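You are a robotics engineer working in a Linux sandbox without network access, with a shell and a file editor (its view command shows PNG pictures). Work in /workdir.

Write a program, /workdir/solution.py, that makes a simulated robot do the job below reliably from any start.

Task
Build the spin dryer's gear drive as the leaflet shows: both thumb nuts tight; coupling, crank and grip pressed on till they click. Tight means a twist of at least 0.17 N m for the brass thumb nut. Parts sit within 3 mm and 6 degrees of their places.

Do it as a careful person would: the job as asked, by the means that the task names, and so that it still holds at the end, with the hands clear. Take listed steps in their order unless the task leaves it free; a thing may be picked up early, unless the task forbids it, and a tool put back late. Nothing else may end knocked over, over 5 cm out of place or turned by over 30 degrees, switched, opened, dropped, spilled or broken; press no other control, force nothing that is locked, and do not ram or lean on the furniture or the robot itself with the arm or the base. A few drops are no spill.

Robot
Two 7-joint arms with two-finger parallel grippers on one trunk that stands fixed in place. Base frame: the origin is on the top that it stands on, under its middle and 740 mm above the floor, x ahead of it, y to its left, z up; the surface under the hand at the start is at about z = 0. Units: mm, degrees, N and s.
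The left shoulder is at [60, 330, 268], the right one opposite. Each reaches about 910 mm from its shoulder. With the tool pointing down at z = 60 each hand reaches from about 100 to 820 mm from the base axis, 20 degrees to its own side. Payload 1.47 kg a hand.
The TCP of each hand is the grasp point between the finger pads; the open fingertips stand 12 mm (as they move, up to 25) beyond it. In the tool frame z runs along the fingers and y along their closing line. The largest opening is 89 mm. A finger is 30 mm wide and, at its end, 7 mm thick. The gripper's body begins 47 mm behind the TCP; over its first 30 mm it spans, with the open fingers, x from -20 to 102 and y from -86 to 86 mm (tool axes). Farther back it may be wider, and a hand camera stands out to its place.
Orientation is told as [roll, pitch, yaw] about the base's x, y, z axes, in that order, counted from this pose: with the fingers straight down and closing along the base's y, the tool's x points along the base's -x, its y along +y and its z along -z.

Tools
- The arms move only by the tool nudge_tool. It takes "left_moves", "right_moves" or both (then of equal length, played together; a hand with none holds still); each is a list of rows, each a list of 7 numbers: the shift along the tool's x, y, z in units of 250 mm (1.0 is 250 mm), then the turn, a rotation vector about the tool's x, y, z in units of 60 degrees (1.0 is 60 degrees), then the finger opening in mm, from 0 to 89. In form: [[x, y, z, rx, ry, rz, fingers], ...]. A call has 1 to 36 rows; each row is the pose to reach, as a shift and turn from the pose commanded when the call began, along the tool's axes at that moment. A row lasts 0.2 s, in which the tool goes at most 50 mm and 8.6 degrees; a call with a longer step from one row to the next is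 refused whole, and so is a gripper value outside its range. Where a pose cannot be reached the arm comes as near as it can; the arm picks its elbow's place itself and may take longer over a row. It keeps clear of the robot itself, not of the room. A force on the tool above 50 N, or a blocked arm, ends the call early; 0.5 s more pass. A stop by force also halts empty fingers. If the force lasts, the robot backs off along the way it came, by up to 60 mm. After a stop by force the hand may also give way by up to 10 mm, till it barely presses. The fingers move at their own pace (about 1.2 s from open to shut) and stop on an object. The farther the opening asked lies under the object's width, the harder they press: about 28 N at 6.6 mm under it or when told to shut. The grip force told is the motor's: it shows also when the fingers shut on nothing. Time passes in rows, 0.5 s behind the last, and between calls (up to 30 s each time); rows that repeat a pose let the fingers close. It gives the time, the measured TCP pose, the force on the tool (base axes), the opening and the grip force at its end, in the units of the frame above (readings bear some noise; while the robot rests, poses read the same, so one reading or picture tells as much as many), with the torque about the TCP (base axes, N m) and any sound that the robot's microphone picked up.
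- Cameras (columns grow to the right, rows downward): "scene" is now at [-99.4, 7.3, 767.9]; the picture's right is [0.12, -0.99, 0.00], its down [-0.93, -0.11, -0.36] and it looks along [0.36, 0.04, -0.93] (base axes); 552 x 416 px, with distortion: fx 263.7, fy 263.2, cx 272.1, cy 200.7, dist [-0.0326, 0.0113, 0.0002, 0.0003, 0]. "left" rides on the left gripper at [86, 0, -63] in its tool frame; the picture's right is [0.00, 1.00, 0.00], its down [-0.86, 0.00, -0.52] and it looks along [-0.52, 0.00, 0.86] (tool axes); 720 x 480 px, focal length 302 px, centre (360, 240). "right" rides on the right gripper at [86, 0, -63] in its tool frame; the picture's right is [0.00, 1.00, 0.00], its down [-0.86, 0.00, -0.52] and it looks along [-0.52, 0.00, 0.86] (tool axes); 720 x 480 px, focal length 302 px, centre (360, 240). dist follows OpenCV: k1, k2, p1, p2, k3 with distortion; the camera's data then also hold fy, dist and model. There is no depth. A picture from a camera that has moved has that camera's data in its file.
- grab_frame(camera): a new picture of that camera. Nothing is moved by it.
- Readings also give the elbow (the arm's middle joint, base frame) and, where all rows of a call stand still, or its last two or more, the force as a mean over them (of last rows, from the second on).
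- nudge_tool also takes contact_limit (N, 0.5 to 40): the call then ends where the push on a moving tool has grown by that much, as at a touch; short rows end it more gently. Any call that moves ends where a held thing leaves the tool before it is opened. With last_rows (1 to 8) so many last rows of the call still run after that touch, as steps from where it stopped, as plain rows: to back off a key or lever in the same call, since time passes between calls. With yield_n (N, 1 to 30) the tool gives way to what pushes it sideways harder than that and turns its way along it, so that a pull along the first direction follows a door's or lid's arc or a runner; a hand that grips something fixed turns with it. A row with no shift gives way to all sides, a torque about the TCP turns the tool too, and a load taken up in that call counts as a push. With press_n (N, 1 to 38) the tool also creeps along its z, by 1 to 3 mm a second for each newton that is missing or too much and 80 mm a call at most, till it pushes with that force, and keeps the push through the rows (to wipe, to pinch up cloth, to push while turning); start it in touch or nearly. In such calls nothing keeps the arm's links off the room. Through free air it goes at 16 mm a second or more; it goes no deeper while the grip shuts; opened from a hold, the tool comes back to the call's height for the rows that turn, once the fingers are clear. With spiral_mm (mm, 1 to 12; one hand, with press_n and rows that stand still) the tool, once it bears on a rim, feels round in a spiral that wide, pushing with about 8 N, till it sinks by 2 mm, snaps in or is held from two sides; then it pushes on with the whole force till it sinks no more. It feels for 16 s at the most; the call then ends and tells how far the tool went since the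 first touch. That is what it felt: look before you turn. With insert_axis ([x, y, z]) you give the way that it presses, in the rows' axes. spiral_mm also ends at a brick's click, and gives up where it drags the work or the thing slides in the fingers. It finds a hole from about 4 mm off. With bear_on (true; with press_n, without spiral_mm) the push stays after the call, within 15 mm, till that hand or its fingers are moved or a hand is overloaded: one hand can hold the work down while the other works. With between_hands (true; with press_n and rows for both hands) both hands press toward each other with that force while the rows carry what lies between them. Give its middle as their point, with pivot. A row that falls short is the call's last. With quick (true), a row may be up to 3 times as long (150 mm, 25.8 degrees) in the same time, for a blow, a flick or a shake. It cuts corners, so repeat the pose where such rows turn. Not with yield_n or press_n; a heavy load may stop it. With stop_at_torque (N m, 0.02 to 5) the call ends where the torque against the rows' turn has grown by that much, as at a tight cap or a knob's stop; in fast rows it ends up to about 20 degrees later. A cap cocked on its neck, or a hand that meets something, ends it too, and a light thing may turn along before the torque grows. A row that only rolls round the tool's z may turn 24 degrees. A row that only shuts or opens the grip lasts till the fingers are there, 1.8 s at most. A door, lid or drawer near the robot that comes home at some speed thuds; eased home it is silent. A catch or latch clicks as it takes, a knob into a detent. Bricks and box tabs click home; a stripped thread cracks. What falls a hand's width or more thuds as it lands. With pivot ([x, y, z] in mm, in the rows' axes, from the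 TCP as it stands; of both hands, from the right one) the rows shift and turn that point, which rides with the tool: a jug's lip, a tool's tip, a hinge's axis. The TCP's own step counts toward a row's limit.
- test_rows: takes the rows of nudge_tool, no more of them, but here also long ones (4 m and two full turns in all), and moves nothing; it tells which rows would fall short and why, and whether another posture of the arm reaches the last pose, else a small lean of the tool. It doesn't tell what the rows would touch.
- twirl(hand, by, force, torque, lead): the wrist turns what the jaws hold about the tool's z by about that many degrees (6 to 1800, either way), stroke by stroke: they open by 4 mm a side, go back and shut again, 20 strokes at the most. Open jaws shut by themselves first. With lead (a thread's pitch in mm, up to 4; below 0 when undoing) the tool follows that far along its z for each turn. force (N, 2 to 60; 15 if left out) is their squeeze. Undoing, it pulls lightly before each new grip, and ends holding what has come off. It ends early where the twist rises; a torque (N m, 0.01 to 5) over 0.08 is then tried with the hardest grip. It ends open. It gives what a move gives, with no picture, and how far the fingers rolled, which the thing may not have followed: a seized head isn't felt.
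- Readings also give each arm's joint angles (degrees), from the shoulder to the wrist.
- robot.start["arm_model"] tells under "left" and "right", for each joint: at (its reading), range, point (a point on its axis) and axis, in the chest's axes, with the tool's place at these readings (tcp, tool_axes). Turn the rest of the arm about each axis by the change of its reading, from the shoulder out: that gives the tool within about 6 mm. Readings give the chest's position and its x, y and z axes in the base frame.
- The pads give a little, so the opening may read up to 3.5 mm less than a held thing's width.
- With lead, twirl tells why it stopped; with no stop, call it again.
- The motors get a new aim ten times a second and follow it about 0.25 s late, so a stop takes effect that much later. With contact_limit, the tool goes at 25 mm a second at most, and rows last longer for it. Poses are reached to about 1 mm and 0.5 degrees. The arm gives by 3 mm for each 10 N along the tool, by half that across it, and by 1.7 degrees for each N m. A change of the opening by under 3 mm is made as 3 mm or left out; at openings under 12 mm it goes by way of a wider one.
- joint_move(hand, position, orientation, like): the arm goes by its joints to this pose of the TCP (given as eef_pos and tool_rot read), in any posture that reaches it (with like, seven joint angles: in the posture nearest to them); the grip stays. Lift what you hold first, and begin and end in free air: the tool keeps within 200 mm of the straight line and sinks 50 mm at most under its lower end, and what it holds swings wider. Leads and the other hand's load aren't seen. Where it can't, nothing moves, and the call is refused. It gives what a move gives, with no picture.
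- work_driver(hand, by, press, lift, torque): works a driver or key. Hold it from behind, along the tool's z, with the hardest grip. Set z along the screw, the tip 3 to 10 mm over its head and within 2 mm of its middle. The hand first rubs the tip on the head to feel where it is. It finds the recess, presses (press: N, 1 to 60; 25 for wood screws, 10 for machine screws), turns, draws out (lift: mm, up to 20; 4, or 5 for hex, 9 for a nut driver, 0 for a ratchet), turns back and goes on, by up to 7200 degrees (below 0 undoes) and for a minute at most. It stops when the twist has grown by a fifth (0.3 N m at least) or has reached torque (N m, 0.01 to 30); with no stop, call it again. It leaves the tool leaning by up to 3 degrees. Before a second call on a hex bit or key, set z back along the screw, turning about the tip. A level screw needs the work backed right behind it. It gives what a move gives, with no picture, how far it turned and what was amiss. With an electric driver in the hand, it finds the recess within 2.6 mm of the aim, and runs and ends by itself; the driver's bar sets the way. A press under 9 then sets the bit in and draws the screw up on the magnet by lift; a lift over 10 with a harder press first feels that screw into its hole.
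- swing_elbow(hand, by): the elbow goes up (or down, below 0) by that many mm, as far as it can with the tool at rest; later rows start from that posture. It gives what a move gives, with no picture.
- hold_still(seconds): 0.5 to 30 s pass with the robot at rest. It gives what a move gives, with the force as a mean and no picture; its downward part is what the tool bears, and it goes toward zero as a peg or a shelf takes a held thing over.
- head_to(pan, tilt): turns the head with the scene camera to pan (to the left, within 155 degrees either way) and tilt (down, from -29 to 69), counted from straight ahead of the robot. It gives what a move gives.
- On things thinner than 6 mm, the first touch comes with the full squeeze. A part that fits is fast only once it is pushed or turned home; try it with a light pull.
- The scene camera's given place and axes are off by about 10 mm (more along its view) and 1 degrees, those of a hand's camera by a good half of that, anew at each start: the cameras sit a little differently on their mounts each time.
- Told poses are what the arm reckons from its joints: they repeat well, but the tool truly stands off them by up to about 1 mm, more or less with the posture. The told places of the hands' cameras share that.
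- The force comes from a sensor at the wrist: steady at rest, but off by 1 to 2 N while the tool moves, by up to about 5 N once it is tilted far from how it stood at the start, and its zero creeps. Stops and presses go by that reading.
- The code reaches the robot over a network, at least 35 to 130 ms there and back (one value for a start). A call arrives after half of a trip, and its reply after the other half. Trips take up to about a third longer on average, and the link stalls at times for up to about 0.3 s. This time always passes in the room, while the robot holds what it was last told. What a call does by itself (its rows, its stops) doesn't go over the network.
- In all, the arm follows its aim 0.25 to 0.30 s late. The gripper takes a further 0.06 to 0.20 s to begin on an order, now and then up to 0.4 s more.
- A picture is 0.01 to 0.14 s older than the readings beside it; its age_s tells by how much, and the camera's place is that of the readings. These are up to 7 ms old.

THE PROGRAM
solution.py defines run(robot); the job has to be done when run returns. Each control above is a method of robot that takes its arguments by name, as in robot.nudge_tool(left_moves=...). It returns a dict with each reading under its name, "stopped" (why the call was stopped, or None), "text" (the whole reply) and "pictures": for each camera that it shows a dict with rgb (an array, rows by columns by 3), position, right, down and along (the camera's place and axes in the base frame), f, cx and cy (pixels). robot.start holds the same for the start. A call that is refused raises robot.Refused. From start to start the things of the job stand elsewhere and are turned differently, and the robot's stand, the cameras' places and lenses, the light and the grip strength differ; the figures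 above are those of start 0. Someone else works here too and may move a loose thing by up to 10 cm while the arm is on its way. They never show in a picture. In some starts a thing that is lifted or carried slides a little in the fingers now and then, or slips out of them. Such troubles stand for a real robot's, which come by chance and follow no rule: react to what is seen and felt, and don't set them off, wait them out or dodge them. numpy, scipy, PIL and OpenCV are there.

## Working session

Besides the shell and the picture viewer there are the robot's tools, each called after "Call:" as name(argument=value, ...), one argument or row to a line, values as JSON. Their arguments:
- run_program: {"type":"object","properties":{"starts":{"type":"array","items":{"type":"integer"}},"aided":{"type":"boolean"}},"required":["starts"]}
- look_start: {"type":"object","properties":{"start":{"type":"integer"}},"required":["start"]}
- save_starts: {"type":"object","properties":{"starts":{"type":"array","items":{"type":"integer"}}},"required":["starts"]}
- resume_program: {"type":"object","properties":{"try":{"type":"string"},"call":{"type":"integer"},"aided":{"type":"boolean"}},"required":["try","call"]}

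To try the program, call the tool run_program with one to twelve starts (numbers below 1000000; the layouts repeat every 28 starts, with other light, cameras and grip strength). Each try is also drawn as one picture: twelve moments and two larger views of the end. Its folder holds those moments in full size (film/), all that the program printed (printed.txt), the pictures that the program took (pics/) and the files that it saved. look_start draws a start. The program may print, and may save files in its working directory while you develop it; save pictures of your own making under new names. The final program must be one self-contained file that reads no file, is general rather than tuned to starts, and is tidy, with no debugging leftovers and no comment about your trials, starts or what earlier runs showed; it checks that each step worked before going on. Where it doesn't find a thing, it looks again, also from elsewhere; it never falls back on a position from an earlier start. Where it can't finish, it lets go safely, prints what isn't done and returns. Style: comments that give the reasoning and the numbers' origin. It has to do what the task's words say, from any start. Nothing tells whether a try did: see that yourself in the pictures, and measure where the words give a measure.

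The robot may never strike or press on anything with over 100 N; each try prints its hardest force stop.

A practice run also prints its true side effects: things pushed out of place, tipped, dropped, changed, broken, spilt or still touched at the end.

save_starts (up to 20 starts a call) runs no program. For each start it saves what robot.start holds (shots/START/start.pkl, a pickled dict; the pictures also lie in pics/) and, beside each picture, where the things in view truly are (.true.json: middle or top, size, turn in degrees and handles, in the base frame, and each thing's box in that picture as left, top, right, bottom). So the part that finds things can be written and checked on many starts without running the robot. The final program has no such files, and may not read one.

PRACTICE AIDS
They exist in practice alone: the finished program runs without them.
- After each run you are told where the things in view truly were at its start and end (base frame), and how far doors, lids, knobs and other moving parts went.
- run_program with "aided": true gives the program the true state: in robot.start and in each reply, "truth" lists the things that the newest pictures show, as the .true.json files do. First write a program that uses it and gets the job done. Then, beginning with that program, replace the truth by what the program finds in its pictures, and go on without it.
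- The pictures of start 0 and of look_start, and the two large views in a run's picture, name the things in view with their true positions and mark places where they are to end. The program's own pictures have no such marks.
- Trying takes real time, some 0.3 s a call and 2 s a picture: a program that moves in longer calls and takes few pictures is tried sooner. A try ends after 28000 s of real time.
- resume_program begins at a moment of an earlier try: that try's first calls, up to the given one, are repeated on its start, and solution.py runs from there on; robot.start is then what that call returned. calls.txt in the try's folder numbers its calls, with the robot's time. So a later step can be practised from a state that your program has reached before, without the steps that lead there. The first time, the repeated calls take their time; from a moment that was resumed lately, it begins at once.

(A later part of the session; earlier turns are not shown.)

```bash
cd /workdir && cat src/h_handling.py
```

```text
# ---------------------------------------------------------------------------------------------
# Taking parts up and setting them down
# ---------------------------------------------------------------------------------------------

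def rest_for(kind, G):
    """How a part held at G is let go: upright, or so that it tips upright, or else on its side with the hand on top."""
    back, lean = -G[:3, 2], 180 - tilt(G)
    if lean < 72:  # beyond that the wrist would meet the top
        return np.eye(4)
    if lean - 55 < kind.rights:
        T = turn(z=heading(back)) @ turn(y=55 - lean) @ turn(z=-heading(back))
        return shift(z=-carry(T, kind.body.points)[:, 2].min()) @ T
    sides = [T for T in kind.rests if 10 < tilt(T) < 170]
    if kind.round:
        return sides[0] @ turn(z=90 - heading(back))
    return max(sides, key=lambda T: T[2, :3] @ back)


def finger_corners(width):
    """The middles of the fingers' corners, which are rounded by 4 mm."""
    return box((-12, 12), (-width / 2 - 7, width / 2 + 7), fingertip(width) - np.array([4, 50]))


def hovering(rest, G, width):
    """That pose, raised as far as the fingers at G need to stay off the top."""
    return shift(z=max(0, 5.5 - carry(rest @ G, finger_corners(width))[:, 2].min())) @ rest


def grasps(part, lay, width, low, top, at=0.0, leans=(0, -25, 25, -45, 45)):
    """For a hold on a part that lies so: its width, the tool poses in the part's frame, and their drawbacks."""
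    round, holds, drawbacks = part.kind.round or at == CRANK_ARM, [], []
    if tilt(lay) < 10:
        ways = itertools.product(range(0, 360, 15 if round else 180), leans)
    else:  # the fingers are to close about level
        sides = (0, 180) if abs(lay[2, 1]) < 0.75 else ()
        if round:
            sides = range(0, 360, 30) if tilt(lay) > 170 else heading(lay[2]) + np.array([0, 180])
        ways = [(side, heading((lay @ turn(z=side))[2, [2, 0]]) + lean)
                for side in sides for lean in range(-70, 71, 7)]
    tip, bulk = fingertip(width), hand_balls(width + 16)
    bulk = bulk[bulk[:, 3] > 15]
    slides = box(np.arange(-20, 21), [0], np.arange(-10, 30, 0.5) - tip)
    corners = slides[:, None] + finger_corners(width)
    axis = np.linspace([at, 0, low], [at, 0, top], 40)
    # A part much shorter than a finger is wide can only be turned over if it is let go a little above the top.
    stubby = part.kind.round and top < 15 and tilt(lay) > 10
    for side, lean in ways:
        F = shift(at, 0, (low + top) / 2) @ turn(z=side) @ turn(y=lean) @ TOOL_DOWN
        rest = rest_for(part.kind, F)
        # Slide the fingers in their plane till the pads cover the most of the hold's length.
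        own, lying, resting = (carry(T @ F, corners)[..., 2].min(1) for T in (np.eye(4), lay, rest))
        drop = np.maximum(5.5 - resting, 0)
        free = (lying >= 5.5) & (drop <= 7 * stubby)
        if not stubby and (tilt(rest) < 10 or part.kind.pitch or at):  # keep off the gear or the crank's arm
            free &= own > low + 3.99
        x, _, z = np.moveaxis(carry(inv(F), axis) - slides[:, None], -1, 0)
        cover = ((abs(x) < 12) & (z < tip - 2) & (z > tip - 45)).mean(1) * free
        k = np.argmax(cover - 0.005 * abs(slides[:, 0]) - 0.03 * drop)
        off_top = all((carry(T @ F @ shift(*slides[k]), bulk[:, :3])[:, 2] > bulk[:, 3] + 3).all()
                      for T in (lay, shift(z=drop[k]) @ rest))
        # Beside the white gear, the spacer has to be held by the pads' edge.
        for aside in (0, -7, 7) if part.key == "spacer" and lean == 0 else (0,):
            if cover[k] > 0.2 and off_top:
                holds.append(F @ shift(*slides[k]) @ shift(aside))
                still_tilted = min(tilt(rest) / 5, 16) * (tilt(lay) < 170)
                drawbacks.append(6 * (1 - cover[k]) + min(abs(wrap(lean)), 60) / 30 + still_tilted + drop[k] / 3)
    return width, np.reshape(holds, (-1, 4, 4)), np.array(drawbacks)


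def endwise_grasps(part, lay):
    """The same with the fingers closing along a lying part's axis; they serve to lay it down elsewhere."""
    x, low, top = CRANK_WEB if part.key == "crank" else (0, 0, part.body.points[:, 2].max())
    width, holds = top - low, []
    for side, lean in itertools.product((-90, 90), (0, -25, 25)):
        G = shift(x, 0, (low + top) / 2) @ turn(z=heading(lay[2]) + lean) @ turn(y=-90) @ turn(z=side)
        to_top = (carry(lay @ G, finger_corners(width))[:, 2].min() - 5.5) / -(lay @ G)[2, 2]
        holds.append(G @ shift(z=min(to_top, 10 - fingertip(width))))
    return width, np.array(holds), np.array([18, 20, 20] * 2)


def all_grasps(part, cramped):
    """Every family of grasps for a part as it lies; where it is cramped, also with the pads' edges."""
    kind, families = part.kind, []
    spare = kind.spare_holds if cramped or part.fallen or part.key == "crank" else ()
    floor = carry(part.pose, part.body.points)[:, 2].min()  # a fallen part may lie on something flat
    for lay in [part.pose] + [shift(z=-floor) @ part.pose] * bool(part.fallen and floor > 3):
        families += [grasps(part, lay, *hold) for hold in (kind.hold, *spare)]
        if cramped and tilt(lay) < 10:
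            families.append(grasps(part, lay, *kind.hold, leans=(-12, 12, -35, 35, -55, 55)))
        if abs(tilt(lay) - 90) < 45 and not kind.pitch % 120:
            families.append(endwise_grasps(part, lay))
    return [(width, holds @ shift(aside), drawbacks + abs(aside) / 2)
            for width, holds, drawbacks in families if len(holds) for aside in ((0, -7, 7) if cramped else (0,))]


def mouth_agrees(view, T):
    """1 if the grip's end that faces the camera bears its pose out, -1 if not: only its foot has a dark hole."""
    eye, length = carry(inv(T), view.eye), KINDS["grip"].body.points[:, 2].max()
    end = np.clip(eye[2], 0, length)
    if abs(eye[2] - end) < 0.2 * norm(eye):  # neither end faces it
        return 0
    hole, face = (view.colours(view.project(carry(T, [ring(r, end + z) for z in range(-3, 4)]))).mean(2) for r in (2, 6.5))
    # The hole is under a quarter as bright as the face round it.
    return 1 if (np.median(hole, 1) < np.percentile(face, 25, axis=1) / 2).any() == (end == 0) else -1


def true_spin(view, kind, T, others):
    """Turn a toothed part about its axis till its teeth fit the picture."""
    fits = [view.fit(kind.body, T @ turn(z=a), [1, 1, 0, 0, 0, 4], others=others, reach=3)
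            for a in np.arange(0, kind.pitch - 1, min(kind.pitch / 3, 12))]
    return max(fits, key=lambda U: view.match(kind.body, U, others))


def true_length(view, T, others):
    """Slide the bridge along its length, either way round, till its holes fit the picture."""
    U = max((T @ shift(x) @ turn(z=a) for x in range(-100, 101) for a in (0, 180)), key=lambda U: view.support(HOLES, U, others))
    return view.fit(KINDS["bridge"].body, U, [2, 1, 0, 0, 0, 1], others=others, reach=4)


class Handler(Lookout):
    THERE = 0.33  # the least share of its edges by which a part is known again from close by

    def come_over(self, arm, goal):
        self.travel(arm, goal, self.RISE)
        arm.clear_z = arm.pose[2, 3]

    def leave(self, arm):
        """Rise from the work; an empty hand lets go of whatever it is shut on."""
        if arm.clear_z is not None:
            if not arm.load and arm.asked == 0:
                arm.set_fingers(arm.opening + 8)
            arm.line(above(arm.pose, max(arm.clear_z - arm.pose[2, 3], 0)), mm=15)
            arm.clear_z = None
        self.feel_load(arm)

    def feel_load(self, arm):
        if arm.load and arm.opening < 3:
            part, arm.load = arm.load[0], None
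            part.lose(arm.pose[:3, 3], fallen=True)
            raise Trouble(f"the {part.kind.name} slipped out of the fingers")

    def doubt(self, part):
        """Have a part looked for anew."""
        self.mirages.append((part.key, part.pose[:3, 3]))
        part.lose(part.pose[:3, 3])

    def find_again(self, view, part, first):
        """Measure a part anew, at first from above and then from between the fingers; if it isn't there, it is lost."""
        others, middle = self.things([part]), shift(*carry(part.pose, part.body.middle))
        guesses, fits = [part.pose], []
        if part.kind.two_ended and (part.fallen or part.key == "grip"):
            guesses.append(part.body.flipped(part.pose, 1))
        for k, guess in enumerate(guesses):
            T = view.fit(part.body, guess, [3, 3, 0, 0, 0, 4], middle, others, reach=10 if first else 6)
            mouth = mouth_agrees(view, T) if part.key == "grip" else 0
            fits.append((view.match(part.body, T, others) + 0.3 * mouth - 0.04 * k, T))
        T = max(fits, key=lambda one: one[0])[1]
        if part.kind.pitch and tilt(T) < 10:
            T = true_spin(view, part.kind, T, others)
        if part.key == "bridge" and first:
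            T = true_length(view, T, others)
        # Between the fingers it lies in their shadow.
        if view.match(HOLES if part.key == "bridge" else part.body, T, others) < self.THERE * (1 if first else 0.65):
            self.doubt(part)
            raise Trouble(f"the {part.kind.name} is not where it was")
        self.settle(part, T)

    def reach_for(self, arm, part, goal, opening, looks=2):
        """Bring the hand to goal by a part, corrected by a look from above and one from there."""
        arm.set_fingers(opening)
        self.come_over(arm, goal)
        for k in range(looks):
            before = part.pose
            self.find_again(arm.look(), part, first=k == 0)
            spins_freely = part.kind.round and before[2, 2] * part.pose[2, 2] > 0.96
            change = (framed(before, part.pose) if spins_freely else part.pose) @ inv(before)
            if norm(turn_of(change)) > 12 or norm((change @ goal - goal)[:2, 3]) > 15:
                raise Trouble(f"the {part.kind.name} lies otherwise than it seemed")
            goal = change @ goal
            arm.go(goal, mm=5, contact_limit=8)
        return goal

    def take(self, arm, part, G, width, opening):
        goal = self.reach_for(arm, part, part.pose @ G, opening)
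        arm.set_fingers(0)
        if not -3.5 < arm.opening - width < 2:  # the pads give a little
            raise Trouble(f"the fingers missed the {part.kind.name}")
        # Shutting has pushed the part to the middle between the pads.
        T = arm.pose @ shift(y=-(inv(arm.pose) @ goal)[1, 3]) @ inv(arm.pose) @ part.pose
        view = arm.look()
        T = view.fit(part.body, T, [1, 1, 0, 0, 0, 2], shift(*arm.pose[:3, 3]), self.things([part]), reach=4)
        arm.load, part.lay, part.attempts, part.trail = (part, inv(view.tool) @ T), T, 0, []
        part.lose(T[:3, 3])
        self.leave(arm)

    def regard_load(self, arm, view):
        """Measure how the part sits in the fingers, for it may have slid or swung between the pads.

        One picture can't tell a shift along the line of sight, so only a shift by its weight is allowed.
        """
        part, held = arm.load
        pads = framed(turn(z=heading(view.tool[:, 1]) - 90), view.tool @ shift(z=15))

        def fitted(down, swing):
            guess = pads @ shift(z=-down) @ turn(y=swing) @ inv(pads) @ view.tool @ held
            T = view.fit(part.body, guess, [0, 0.2, 2, 0, 5 * bool(swing), 0], pads, reach=4)
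            return view.match(part.body, T) - 0.08 * bool(down) - 0.08 * bool(swing), T

        T = max((fitted(down, swing) for down in (0, -6, -3, 3, 6, 9, 12) for swing in (0, -14, -7, -2, 2, 7, 14)),
                key=lambda one: one[0])[1]
        arm.load = part, inv(view.tool) @ T
        return T

    def spots(self, part, sides):
        """Poses on the top, free all round and in easy reach of these arms."""
        cells = self.room.cells[::6, ::6].reshape(-1, 3) + [0, 0, 8]
        low = np.min([body.distance(carry(inv(T), cells)) for body, T in self.things([part])], axis=0)
        tall = np.min([self.room.distance(cells), 2 * self.room.inside(self.room.edges, cells)]
                      + [body.distance(cells) for body, _ in STAND], axis=0)
        here = part.last_place if part.pose is None else part.pose[:3, 3]
        way = sum(norm((cells - end)[:, :2], axis=1) for end in (here, self.base.pose[:3, 3]))
        worth = np.minimum(low - part.body.radius, 50) + np.minimum(tall, 140) / 2 - way / 25
        for side in sides:
            worth -= np.maximum(abs(norm((cells - SHOULDER[side])[:, :2], axis=1) - 470) - 150, 0)
            worth -= 100 * self.cut_off(side, swing_to(side, cells))
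        poses = []
        for _ in range(4):
            best = cells[np.argmax(worth)]
            worth[norm(cells - best, axis=1) < 90] = -np.inf
            poses += [shift(*best[:2]) @ turn(z=a) @ shift(*-part.body.middle[:2]) for a in range(0, 360, 36)]
        return np.array([T for T in poses if gap(part.body, T, self.things([part])) > 10] or poses)

    def next_holds(self, part, rest, side):
        """A width and a few tool poses by which a part that rests so would best be taken next."""
        if tilt(rest) < 10:
            width, holds, _ = grasps(part, rest, *part.kind.hold, leans=[0])
        else:
            families = [grasps(part, rest, *hold) for hold in (part.kind.hold, *part.kind.spare_holds)]
            width, holds, drawbacks = min(families, key=lambda family: family[2].min(initial=99))
            holds = holds[drawbacks < drawbacks.min() + 5]
        return width, holds[::max(1, len(holds) // 5)]

    def set_down(self, arm, fit_side):
        """Set the load down where the arm of fit_side can take it better."""
        part, held = arm.load
        rest, spots = rest_for(part.kind, inv(held)), self.spots(part, {arm.side, fit_side})
        places, lay = spots @ rest, rest if tilt(rest) > part.kind.rights else np.eye(4)
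        width, holds = self.next_holds(part, lay, fit_side)
        onward = self.rate(fit_side, [T @ lay @ G for T in spots for G in holds], width + 16).reshape(len(spots), -1).max(1)
        worth = self.rate(arm.side, [hovering(T, inv(held), arm.opening) @ inv(held) for T in places], arm.opening + 16)
        if worth.max() <= 0:
            raise Trouble(f"there is no place for the {part.kind.name}")
        merit = np.minimum(worth, onward.clip(0, 16)) + worth / 10 - norm((places - self.base.pose)[:, :2, 3], axis=1) / 150
        self.put(arm, places[np.argmax(np.where(worth > 0, merit, -np.inf))])

    def put(self, arm, place):
        """Lower the load till it touches. If it then tips, or sat otherwise than thought, it has to be looked for."""
        part = arm.load[0]

        def goal(up=0):
            return shift(z=up) @ hovering(place, inv(arm.load[1]), arm.opening) @ inv(arm.load[1])

        self.come_over(arm, goal())
        for up, speed, force in (20, 5, 6), (6, 4, 6), (-8, 1.5, 3):
            arm.line(goal(up), mm=speed, degrees=4, contact_limit=force)
            self.feel_load(arm)
            if arm.stopped:
                break
            if up == 20:
                self.regard_load(arm, arm.look())
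        part.pose, part.trail = place, []
        if abs((arm.pose - goal())[2, 3]) > 4 or 5 < tilt(place) < part.kind.rights:
            part.lose(place[:3, 3], fallen=True)
        arm.load = None
        arm.set_fingers(arm.opening + 16)
        self.leave(arm)

    def drag(self, part):
        """Slide a part that no hand can get round out into the open, under the shut fingertips."""
        middles = np.array([(lump.min(0) + lump.max(0)) / 2 for lump in part.body.lumps])
        middle = carry(part.pose, middles[norm(middles - part.body.middle, axis=1).argmin()])
        plumb = middle + box([0], [0], np.arange(60))
        top = plumb[part.body.distance(carry(inv(part.pose), plumb)) < 0][-1]
        bulk, things = carry(part.pose, part.body.filling(150)), self.things([part]) + STAND

        def crowding(way):
            gaps = np.min([body.distance(carry(inv(T), bulk + way)) for body, T in things], axis=0)
            return np.exp(-np.minimum(gaps, self.room.distance(bulk + way) - 20).clip(-10) / np.array([[3], [15]])).mean(1)

        ways = ring(35, 0, n=24)
        if part.kind.round and abs(tilt(part.pose) - 90) < 5:  # across its axis it would roll away
            ways = ways[abs(ways @ part.pose[:3, 2]) > 31]
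        costs = [crowding(way)[1] + sum(crowding(way * share)[0] for share in (0.25, 0.5, 0.75, 1)) for way in ways]
        goals, tips = [], box((-12, 12), (-3.5, 3.5), [fingertip(0) - 4])
        for a, lean, roll in itertools.product(range(0, 360, 20), (0, 20, 35), (0, 90, 180, 270)):
            T = turn(z=a) @ turn(y=lean) @ turn(z=roll) @ TOOL_DOWN
            corners = carry(T, tips)  # a leaning hand presses with its lower edge
            goals.append(shift(*top + [0, 0, 8] - corners[corners[:, 2] < corners[:, 2].min() + 1].mean(0)) @ T)
        choices = [(min(worth, 10) / costs[k] * -T[2, 2], side, T, ways[k]) for k in np.argsort(costs)[:3] for side in self.arms
                   for T, worth in zip(goals, np.minimum(*(self.rate(side, shift(*way) @ shift(z=-4) @ goals, 0, [part])
                                                           for way in (0 * ways[k], ways[k]))))]
        merit, side, goal, way = max(choices, key=lambda choice: choice[0])
        if merit <= 0:
            self.shunned.clear()
            self.doubt(part)
            raise Trouble(f"no hand can get at the {part.kind.name}")
        arm = self.arms[side]
        self.reach_for(arm, part, shift(z=10) @ goal, 0, looks=1)
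        arm.line(shift(z=-20) @ arm.pose, mm=1.5, contact_limit=2)
        # The fingertips hold better on a part than the part does on the top, where it slides at a third of the push.
        arm.play([shift(*way * share) @ arm.pose for share in np.linspace(0, 1, 12)], press_n=3)
        part.lose(middle + way, fallen=True)
        self.leave(arm)
```

```bash
cd /workdir && cat src/i_fitting.py src/y_run.py
```

```text
# ---------------------------------------------------------------------------------------------
# Building the drive
# ---------------------------------------------------------------------------------------------

# For each part, from the stack of measured heights: x and z of its seat on the base (the grip's on
# the crank), how far above that its pin ends, and how far above it a light push may leave it.
SEATS = {
    "pinion": (PIN_X["pinion"], 12, 24, 2.5),
    "white": (PIN_X["white"], 12, 32.5, 2.5),
    "spacer": (PIN_X["yellow"], PLATE_TOP, 30, 2.5),
    "yellow": (PIN_X["yellow"], 23, 17, 2.5),
    "bridge": (0, PILLAR_TOP, 40.5, 2.5),
    "nut": (STUD_X, 52, 11, 8),  # its thread takes 6 mm above the bridge
    "coupling": (PIN_X["pinion"], 59, 9, 8.5),
    "crank": (PIN_X["yellow"], 74, 11, 6),
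    "grip": (CRANK_ARM, 12.5, 25, 15),
}
PRESSED = {"coupling": 16, "crank": 12.2, "grip": 37.9}  # and the height on which to press them
FASTENED = ("nut", *PRESSED)
MESHES = {"white": ("pinion", 0), "yellow": ("white", 0.5)}  # its 12-toothed mate, its own phase


def fit_to_mount(part, G, width, within):
    """Whether the tool at G has a part by its proper hold, and along its axis to within that angle."""
    return tilt(G) > 180 - within and norm(G[:2, 3]) < 16 and width < part.kind.hold[0] + 5


class Fitter(Handler):
    TIGHT = 0.26  # N m: half as much again as the task asks, for the wrist reads to about 0.04

    def part(self, key):
        return next(p for p in self.parts if p.key == key)

    def spin(self, T):
        return heading((inv(self.base.pose) @ T)[:, 0])

    def mark_spin(self, key):
        part = self.part(key)
        return np.angle(part.votes) / (2 * np.pi) * part.kind.mark[1]

    def seat(self, part):
        x, z = SEATS[part.key][:2]
        host = self.part("crank") if part.key == "grip" else self.base
        return host.pose @ shift(-x if part is self.part("nut") else x, 0, z)

    def spins(self, part):
        """The turns on its seat with which a part goes on."""
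        if part.key in MESHES:
            # The mate stands towards +x: where it shows a tooth, this gear has to show a gap.
            mate, phase = MESHES[part.key]
            mate_teeth = (self.mark_spin(mate) - 180) / 30
            return (np.arange(round(360 / part.kind.pitch)) + 0.5 - mate_teeth - phase) * part.kind.pitch
        if part.key == "crank":
            return [180 + self.mark_spin("yellow")]
        return range(0, 360, 15) if part.kind.round else [0]

    def rate_mounting(self, side, part, holds, width, most=36):
        """The worth of mounting a part, for each of these tool poses in its frame and each spin."""
        spins = self.spins(part)
        spins = spins[::max(1, len(spins) // most)]
        goals = [self.seat(part) @ turn(z=a) @ G for G in holds for a in spins]
        return self.rate(side, goals, width + 8, [part]).reshape(len(holds), -1)

    def next_holds(self, part, rest, side):
        width, holds = super().next_holds(part, rest, side)
        if tilt(rest) < 10 and not part.kind.round:  # the hand's turn on it is then its turn over the base
            holds = holds[[self.rate_mounting(side, part, holds, width).argmax()]]
        return width, holds

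    def fit_arm(self, part):
        """The side whose arm can mount a part best, and the worth that is good enough for that."""
        width, holds, _ = grasps(part, shift(z=100), *part.kind.hold)
        holds = [G for G in holds if G[2, 2] < -0.99 and abs(G[1, 0]) < 0.01]
        best = {side: self.rate_mounting(side, part, holds, width, 12).max() for side in self.arms}
        side = max(best, key=best.get)
        if best[side] <= 0:
            raise Trouble(f"no hand can get to the {part.kind.name}'s place")
        return side, min(8, 0.7 * best[side])

    def ways_to_take(self, part, fit_side, enough, cramped):
        """(merit, side, hold, width, opening): best such that it can be mounted as held, else set down better."""
        choices = []
        for (width, holds, drawbacks), side in itertools.product(all_grasps(part, cramped), self.arms):
            opening = width + (7 if cramped else 16)
            worth = self.rate(side, part.pose @ holds, opening, [part])
            far = norm(self.base.pose[:3, 3] - SHOULDER[side]) / 100  # the far arm has to push the other one aside
            plumb = [k for k, G in enumerate(holds)
                     if worth[k] >= enough and fit_to_mount(part, G, width, 5) and tilt(part.pose) < 10]
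            mounting = self.rate_mounting(side, part, holds[plumb], width, 6).max(1) if plumb else []
            choices += [(100 + min(worth[k], m, 14) + (worth[k] + m) / 20 - far, side, holds[k], width, opening)
                        for k, m in zip(plumb, mounting) if m >= enough]
            if any(choice[0] > 50 for choice in choices):
                continue
            places = self.spots(part, {side, fit_side})
            for k in [k for k in np.argsort(drawbacks - worth) if worth[k] > 0][:12]:
                goals = places @ hovering(rest_for(part.kind, holds[k]), holds[k], width) @ holds[k]
                setting = self.rate(side, goals, width + 16, [part]).max()
                if setting > 0:
                    choices.append((min(worth[k], setting, 18) - drawbacks[k] - far / 2, side, holds[k], width, opening))
        return choices

    def pick(self, part, fit_side, enough):
        choices = self.ways_to_take(part, fit_side, enough, cramped=False)
        if not choices:
            self.scout()
            choices = self.ways_to_take(part, fit_side, enough, cramped=True)
        if not choices:
            return self.drag(part)
        _, side, *grasp = max(choices, key=lambda choice: choice[0])
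        self.take(self.arms[side], part, *grasp)

    def free_up(self, part):
        """Take up a part that the growing drive would shut in, to move it into the open."""
        if part.pose is None or norm((part.pose - self.base.pose)[:3, 3]) > 220:
            return
        side = min(SHOULDER, key=lambda side: norm(SHOULDER[side] - self.base.pose[:3, 3]))
        self.planned = [(p.body, self.seat(p) @ turn(z=self.spins(p)[0])) for p in self.parts[:self.parts.index(part)]]
        later = self.ways_to_take(part, side, np.inf, cramped=False)
        self.planned = []
        if not later and self.ways_to_take(part, side, np.inf, cramped=True):
            self.pick(part, side, np.inf)

    def look_for(self, part):
        """Find a lost part. One that fell may lie on anything near, or may have dropped onto its pin."""
        places = [at for at in [*part.trail[::-1], self.base.pose[:3, 3]]
                  if part.fallen and all(norm((at - done)[:2]) > 90 for done in part.circled)]
        if not places:
            part.circled = []
            return self.search([self.study(arm) for arm in self.arms.values()
                                if part.trail and norm(arm.pose[:3, 3] - part.last_place) < 300])
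        part.circled.append(places[0])
        views = self.circle(places[0])
        on_top = [(score * self.credit(key, T), key, T) for view in views for score, key, T in self.spot(view, [part])]
        found = free_sightings(views, part.key, places[0], self.things(), [T for *_, T in on_top])
        score, T = max(((score * self.credit(part.key, T), T) for score, T in found), key=lambda one: one[0], default=(0, None))
        if score < self.SURE:  # if it has rolled far, only one picture may show it
            self.assign([one for one in on_top if one[0] > self.SURE], [part])
            return
        self.settle(part, T)
        on = inv(self.seat(part)) @ part.pose
        if norm(on[:2, 3]) < 3 and tilt(on) < 8 and on[2, 3] < SEATS[part.key][3] + 2.5:
            self.inspect(views[-1], part)
            part.done = part.key not in FASTENED

    def regard_base(self, view, hiding=()):
        """Measure the base, and with it what is on it, as this arm in this posture sees it."""
        placed = [p for p in self.parts if p.placed]
        level = shift(z=-self.base.pose[2, 3])
        T = view.fit(FITTINGS, level @ self.base.pose, [1, 1, 0.3, 0, 0, 0.3], others=hiding,
                     riders=[(p.body, level @ p.pose) for p in placed])
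        for p in placed + [self.base]:
            p.pose = T @ inv(self.base.pose) @ p.pose
        for part in [p for p in placed if p.kind.mark]:
            self.regard_mark(view, part, [*hiding, *self.things([part])])

    def regard_mark(self, view, part, others):
        """Teeth are faint in one picture, so all pictures vote on them, the newer ones more."""
        (mark, pitch), shares = part.kind.mark, np.arange(8) / 8
        fits = [view.match(mark, framed(self.base.pose, part.pose) @ turn(z=s * pitch), others) for s in shares]
        part.votes = 0.7 * part.votes + np.dot(fits, np.exp(2j * np.pi * shares))

    def regard_crank(self, view, hiding):
        """The crank turns freely and sags on its shaft by 2 or 3 degrees, which moves its pin."""
        crank = self.part("crank")
        others = [*hiding, *self.things([crank, self.part("grip")])]
        seat = framed(turn(z=heading(crank.pose[:, 0])), self.seat(crank))
        fits = [view.fit(crank.body, seat @ turn(z=a) @ turn(y=sag), [0.5, 0, 0, 0, 2, 3], seat, others, reach=4)
                for a in (0, -3, 3, -6, 6) for sag in (1, 3.5)]
        crank.pose = max(fits, key=lambda U: view.match(crank.body, U, others))

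    def mount(self, arm, spin):
        part, (_, _, entry, slack) = arm.load[0], SEATS[arm.load[0].key]

        def goal(up=0.0):
            return self.seat(part) @ shift(z=up) @ turn(z=spin) @ inv(arm.load[1])

        part.attempts += 1
        self.come_over(arm, goal())
        stands = [goal(entry + 12)]
        if part.key == "bridge":  # right over its place it would hide the whole base
            stands = [stands[0] @ shift(y=y) for y in (-45, 45)]
        arm.go(stands[np.argmax(self.rate(arm.side, stands, arm.opening))], mm=5, contact_limit=6)
        view = arm.look()
        hiding = [(part.body, self.regard_load(arm, view))]
        self.regard_base(view, hiding)
        if part.key == "grip":
            self.regard_crank(view, hiding)
        if norm((goal(entry + 12) - arm.pose)[:2, 3]) > 5:
            arm.go(goal(entry + 12), mm=5, contact_limit=6)
        arm.go(goal(entry + 3), mm=2, degrees=4, contact_limit=6)
        arm.clicked = False
        self.insert(arm, goal()[2, 3], slack)
        if part.key == "crank":  # the leaflet has it point over the nut; the gears turn with it
            self.twist(arm, np.linspace(0, wrap(180 - self.spin(arm.pose @ arm.load[1])), 12).clip(-45, 45), repeat=2)
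        if part.key in PRESSED:  # above about 22 N a part slides in the fingers
            arm.push(19, arm.pose[2, 3] - goal()[2, 3] + 8)
        self.feel_load(arm)
        part.pose = framed(turn(z=heading((arm.pose @ arm.load[1])[:, 0])), self.seat(part))
        part.placed, part.votes, part.done, arm.load = True, 0j, arm.clicked, None
        arm.set_fingers(arm.opening + 8)
        self.leave(arm)
        if not part.done:
            self.inspect(arm.look(), part)
            part.done = part.key not in FASTENED

    def twist(self, arm, angles, repeat=0, **options):
        """Turn the load about its own axis."""
        held = arm.load[1]
        arm.play([arm.pose @ held @ turn(z=a) @ inv(held) for a in [*angles] + [angles[-1]] * repeat], **options)

    def insert(self, arm, seat_z, slack):
        """Lower the load onto its pin, feeling for the pin and for the gaps between teeth."""
        part = arm.load[0]
        swing = {"white": 7, "yellow": 6, "bridge": 1, "crank": 14}.get(part.key, 4)  # over half a tooth
        for wide, way in itertools.product((1, 2), ("lower", "spiral", "twist")):
            if way == "lower":
                way_down = self.seat(part)[:3, 2] * (seat_z - 3 - arm.pose[2, 3])
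                arm.line(shift(*way_down) @ arm.pose, mm=2, contact_limit=4)
            elif way == "spiral":
                arm.play([arm.pose] * 3, press_n=8, spiral_mm=1 + wide)
            else:
                self.twist(arm, wide * swing * np.sin(np.linspace(0, 2 * np.pi, 25)), press_n=5)
            self.feel_load(arm)
            # The arm gives by 0.3 mm for each newton, which its readings don't show.
            if arm.pose[2, 3] - seat_z < slack or arm.clicked:
                return
        raise Trouble(f"the {part.kind.name} won't go on")

    def inspect(self, view, part):
        """See that a part is on its pin, and how far above its seat."""
        part.placed = False
        self.regard_base(view, [(part.body, part.pose)])
        if part.key == "grip":
            self.regard_crank(view, [(part.body, part.pose)])
        others, seat, (*_, slack) = self.things([part]), self.seat(part), SEATS[part.key]
        stand = seat @ turn(z=heading((inv(seat) @ part.pose)[:, 0])) @ turn(y=2 * (part.key == "crank"))
        loose = [1, 1, 3, 1, 1, 3] if part.key == "grip" else [0.4, 0.4, 3, 0, 2 * (part.key == "crank"), 3]
        fits = [view.fit(part.body, stand @ shift(z=up), loose, stand, others, reach=4) for up in np.arange(0, slack + 10, 3)]
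        T = max(fits, key=lambda U: view.match(part.body, U, others))
        if view.match(part.body, T, others) < self.THERE:
            part.lose(T[:3, 3], fallen=True)
            raise Trouble(f"the {part.kind.name} is not on its pin")
        part.pose, height = T, T[2, 3] - seat[2, 3]
        if height > slack + 2.5:  # a picture from above tells a height to about that
            raise Trouble(f"the {part.kind.name} sits too high")
        part.placed = True
        if part.kind.mark:
            self.regard_mark(view, part, others)
        return height

    def find_again(self, view, part, first):
        if part.placed:
            self.inspect(view, part)
        else:
            super().find_again(view, part, first)

    def best_hand(self, part, goals, opening):
        worth = {side: self.rate(side, goals, opening, [part]) for side in self.arms}
        # A hand that is over the part already may as well stay as it is.
        _, side, k = max((w - min(norm(self.arms[side].pose - above(goals[k], self.RISE)), 30) / 10, side, k)
                         for side in worth for k, w in enumerate(worth[side]))
        if worth[side][k] <= 0:
            raise Trouble(f"no hand can get to the {part.kind.name}")
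        return self.arms[side], goals[k]

    def press(self, part):
        """Press a part home with the shut fingertips, which lie across one of the coupling's dogs."""
        goals = [part.pose @ turn(z=a) @ shift(z=PRESSED[part.key] + 4 + fingertip(0)) @ TOOL_DOWN
                 for a in range(30, 360, 60)]
        arm, goal = self.best_hand(part, goals, 0)
        self.reach_for(arm, part, goal, 0, looks=1)
        arm.clicked = False
        arm.line(shift(z=-10) @ arm.pose, mm=1.5, contact_limit=4)
        arm.push(44, SEATS[part.key][3] + 3)  # the robot stops by itself at 50 N
        part.done = arm.clicked
        self.leave(arm)
        if not part.done:
            raise Trouble(f"the {part.kind.name} has not clicked")

    def free_rolls(self, arm, nut, opening):
        """The ends of the longest stroke, of up to 168 degrees, that wrist and room allow."""
        rolls = np.arange(-168, 169, 12)
        Q = arm.joints + np.outer(SENSE[arm.side] * rolls, np.eye(7)[6])
        free = (abs(Q[:, 6]) < 165) & (self.air(arm.side, Q, hand_balls(opening), [nut], close=True).min(1) > 4)
        first = rolls[~free & (rolls < 0)].max(initial=-180) + 12
        last = rolls[~free & (rolls > 0)].min(initial=180) - 12
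        stroke = min(last - first, 168)
        if stroke < 36:
            raise Trouble("there is no room to turn the nut")
        first = np.clip(-stroke // 2, first, last - stroke)
        self.make_room(arm, Q[(rolls >= first) & (rolls <= first + stroke)])
        return first, first + stroke

    def screw(self, nut):
        """Run a nut down in quick strokes, then tighten it with the hardest grip."""
        width, low, _ = nut.kind.hold
        goals = [nut.pose @ turn(z=a) @ shift(z=low + fingertip(width)) @ TOOL_DOWN for a in range(0, 360, 15)]
        arm, goal = self.best_hand(nut, goals, width + 9)
        self.reach_for(arm, nut, goal, width + 9)
        roll, (first, last) = 0, self.free_rolls(arm, nut, width + 13)
        to_go, push = nut.pose[2, 3] - self.seat(nut)[2, 3], 0.6  # mm; the push makes about 2 N

        def grip_anew(back, rise):
            shares = np.linspace(0, 1, int(np.ceil(abs(back) / 24)) + 1).tolist() + [1] * 3
            arm.play([arm.pose @ shift(z=-s * rise) @ turn(z=s * back) for s in shares], [width + 9] * (len(shares) - 1) + [0])
            if arm.stopped or abs(arm.opening - width) > 3:
                raise Trouble(f"the fingers lost the nut: {arm.stopped}")

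        for k in range(int(360 * (to_go + 3) / (last - first)) + 1):  # the thread's pitch is 1 mm
            grip_anew(first - roll, push if k else 0)
            start, stroke = arm.pose, last - first
            shares = np.linspace(0, 1, int(np.ceil(stroke / 24)) + 1)[1:].tolist() + [1]
            arm.play([start @ shift(z=s * (stroke / 360 + push)) @ turn(z=s * stroke) for s in shares], stop_at_torque=0.15)
            roll = first + (heading((inv(start) @ arm.pose)[:, 0]) + 6) % 360 - 6
            if arm.stopped:
                break
        for _ in range(4):
            grip_anew(first - roll, 0)
            start = arm.pose
            twist = arm.tighten(min(last - first, 90), self.TIGHT)
            roll = first + heading((inv(start) @ arm.pose)[:, 0])
            if twist > 0.8 * self.TIGHT:
                break
        else:
            raise Trouble("the nut does not get tight")
        self.leave(arm)
        nut.done = self.inspect(arm.look(), nut) < 3.5
        if not nut.done:
            raise Trouble("the nut binds before it is down")

    def advance(self, part):
        """Do whatever comes next for this part."""
        arm = next((arm for arm in self.arms.values() if arm.load), None)
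        if part.placed:
            return self.screw(part) if part.key == "nut" else self.press(part)
        if part.pose is None and not arm:
            return self.look_for(part)
        fit_side, enough = self.fit_arm(part)
        if not arm:
            return self.pick(part, fit_side, enough)
        G = inv(arm.load[1])
        worth = self.rate_mounting(arm.side, part, [G], arm.opening)[0]
        # A part that lay aslant may have shifted as the fingers shut: it is stood up and taken anew.
        sits_well = fit_to_mount(part, G, arm.opening, 12) and tilt(part.lay) < 10
        if sits_well and worth.max() >= 0.6 * enough and part.attempts < 2:
            self.mount(arm, self.spins(part)[np.argmax(worth)])
        else:
            self.set_down(arm, fit_side)

    def aim_crank(self):
        """Turn the crank by its grip till it points over the nut, as in the leaflet."""
        grip, crank = self.part("grip"), self.part("crank")
        width, low, _ = grip.kind.hold
        for _ in range(3):
            goals = [shift(*self.seat(grip)[:3, 3]) @ turn(z=a) @ shift(z=low + 5 + fingertip(width)) @ TOOL_DOWN
                     for a in range(0, 360, 15)]
            arm, goal = self.best_hand(grip, goals, width + 16)
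            self.reach_for(arm, grip, goal, width + 16, looks=0)
            view, before = arm.look(), self.seat(grip)
            self.regard_base(view)
            self.regard_crank(view, [(grip.body, before)])
            grip.pose, miss = self.seat(grip), wrap(180 - self.spin(crank.pose))
            if abs(miss) < 3:  # half of what the task allows
                return
            arm.go(shift(*(grip.pose - before)[:3, 3]) @ goal, mm=5, contact_limit=6)
            arm.set_fingers(0)
            shaft = self.seat(crank)
            swing = shaft @ turn(z=miss) @ inv(shaft)
            arm.line(framed(arm.pose, swing @ arm.pose), mm=2, contact_limit=8)
            crank.pose, grip.pose = swing @ crank.pose, swing @ grip.pose
            self.leave(arm)

    def attempt(self, step, *arguments):
        """Do a step; if it goes wrong, say why, get the hands clear and return the reason."""
        try:
            step(*arguments)
        except (Trouble, self.robot.Refused) as trouble:
            print(trouble)
            if isinstance(trouble, Blocked) and "held thing" not in str(trouble):
                self.shunned.append(self.errand)
            if step != self.leave:
                for arm in self.arms.values():
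                    self.attempt(self.leave, arm)
            return str(trouble)

    def build(self):
        if all(self.attempt(self.survey) for _ in range(2)):
            return
        for part in self.parts[1:]:
            self.attempt(self.free_up, part)
            self.let_go()
        for part in self.parts:
            troubles, self.shunned = [], []
            # Give up after 40 steps, or when the same trouble has come six times.
            while not part.done:
                if len(troubles) == 40 or any(troubles.count(one) == 6 for one in troubles if one):
                    return
                troubles.append(self.attempt(self.advance, part))
        if self.attempt(self.aim_crank):
            self.attempt(self.aim_crank)

    def let_go(self):
        """Leave nothing in the hands: failing a better place, a part is lowered right where it is."""
        for arm in self.arms.values():
            for _ in range(3):
                if arm.load:
                    self.attempt(self.set_down, arm, arm.side)
            if arm.load:
                arm.clear_z, arm.load = arm.pose[2, 3], None
                arm.line(shift(z=-arm.clear_z) @ arm.pose, mm=5, contact_limit=4)
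                arm.set_fingers(arm.opening + 16)
                self.attempt(self.leave, arm)


def run(robot):
    fitter = Fitter(robot)
    fitter.build()
    fitter.let_go()
    undone = [part.kind.name for part in fitter.parts if not part.done]
    print("Not done: " + ", ".join(undone) if undone else "The gear drive is built.")
```

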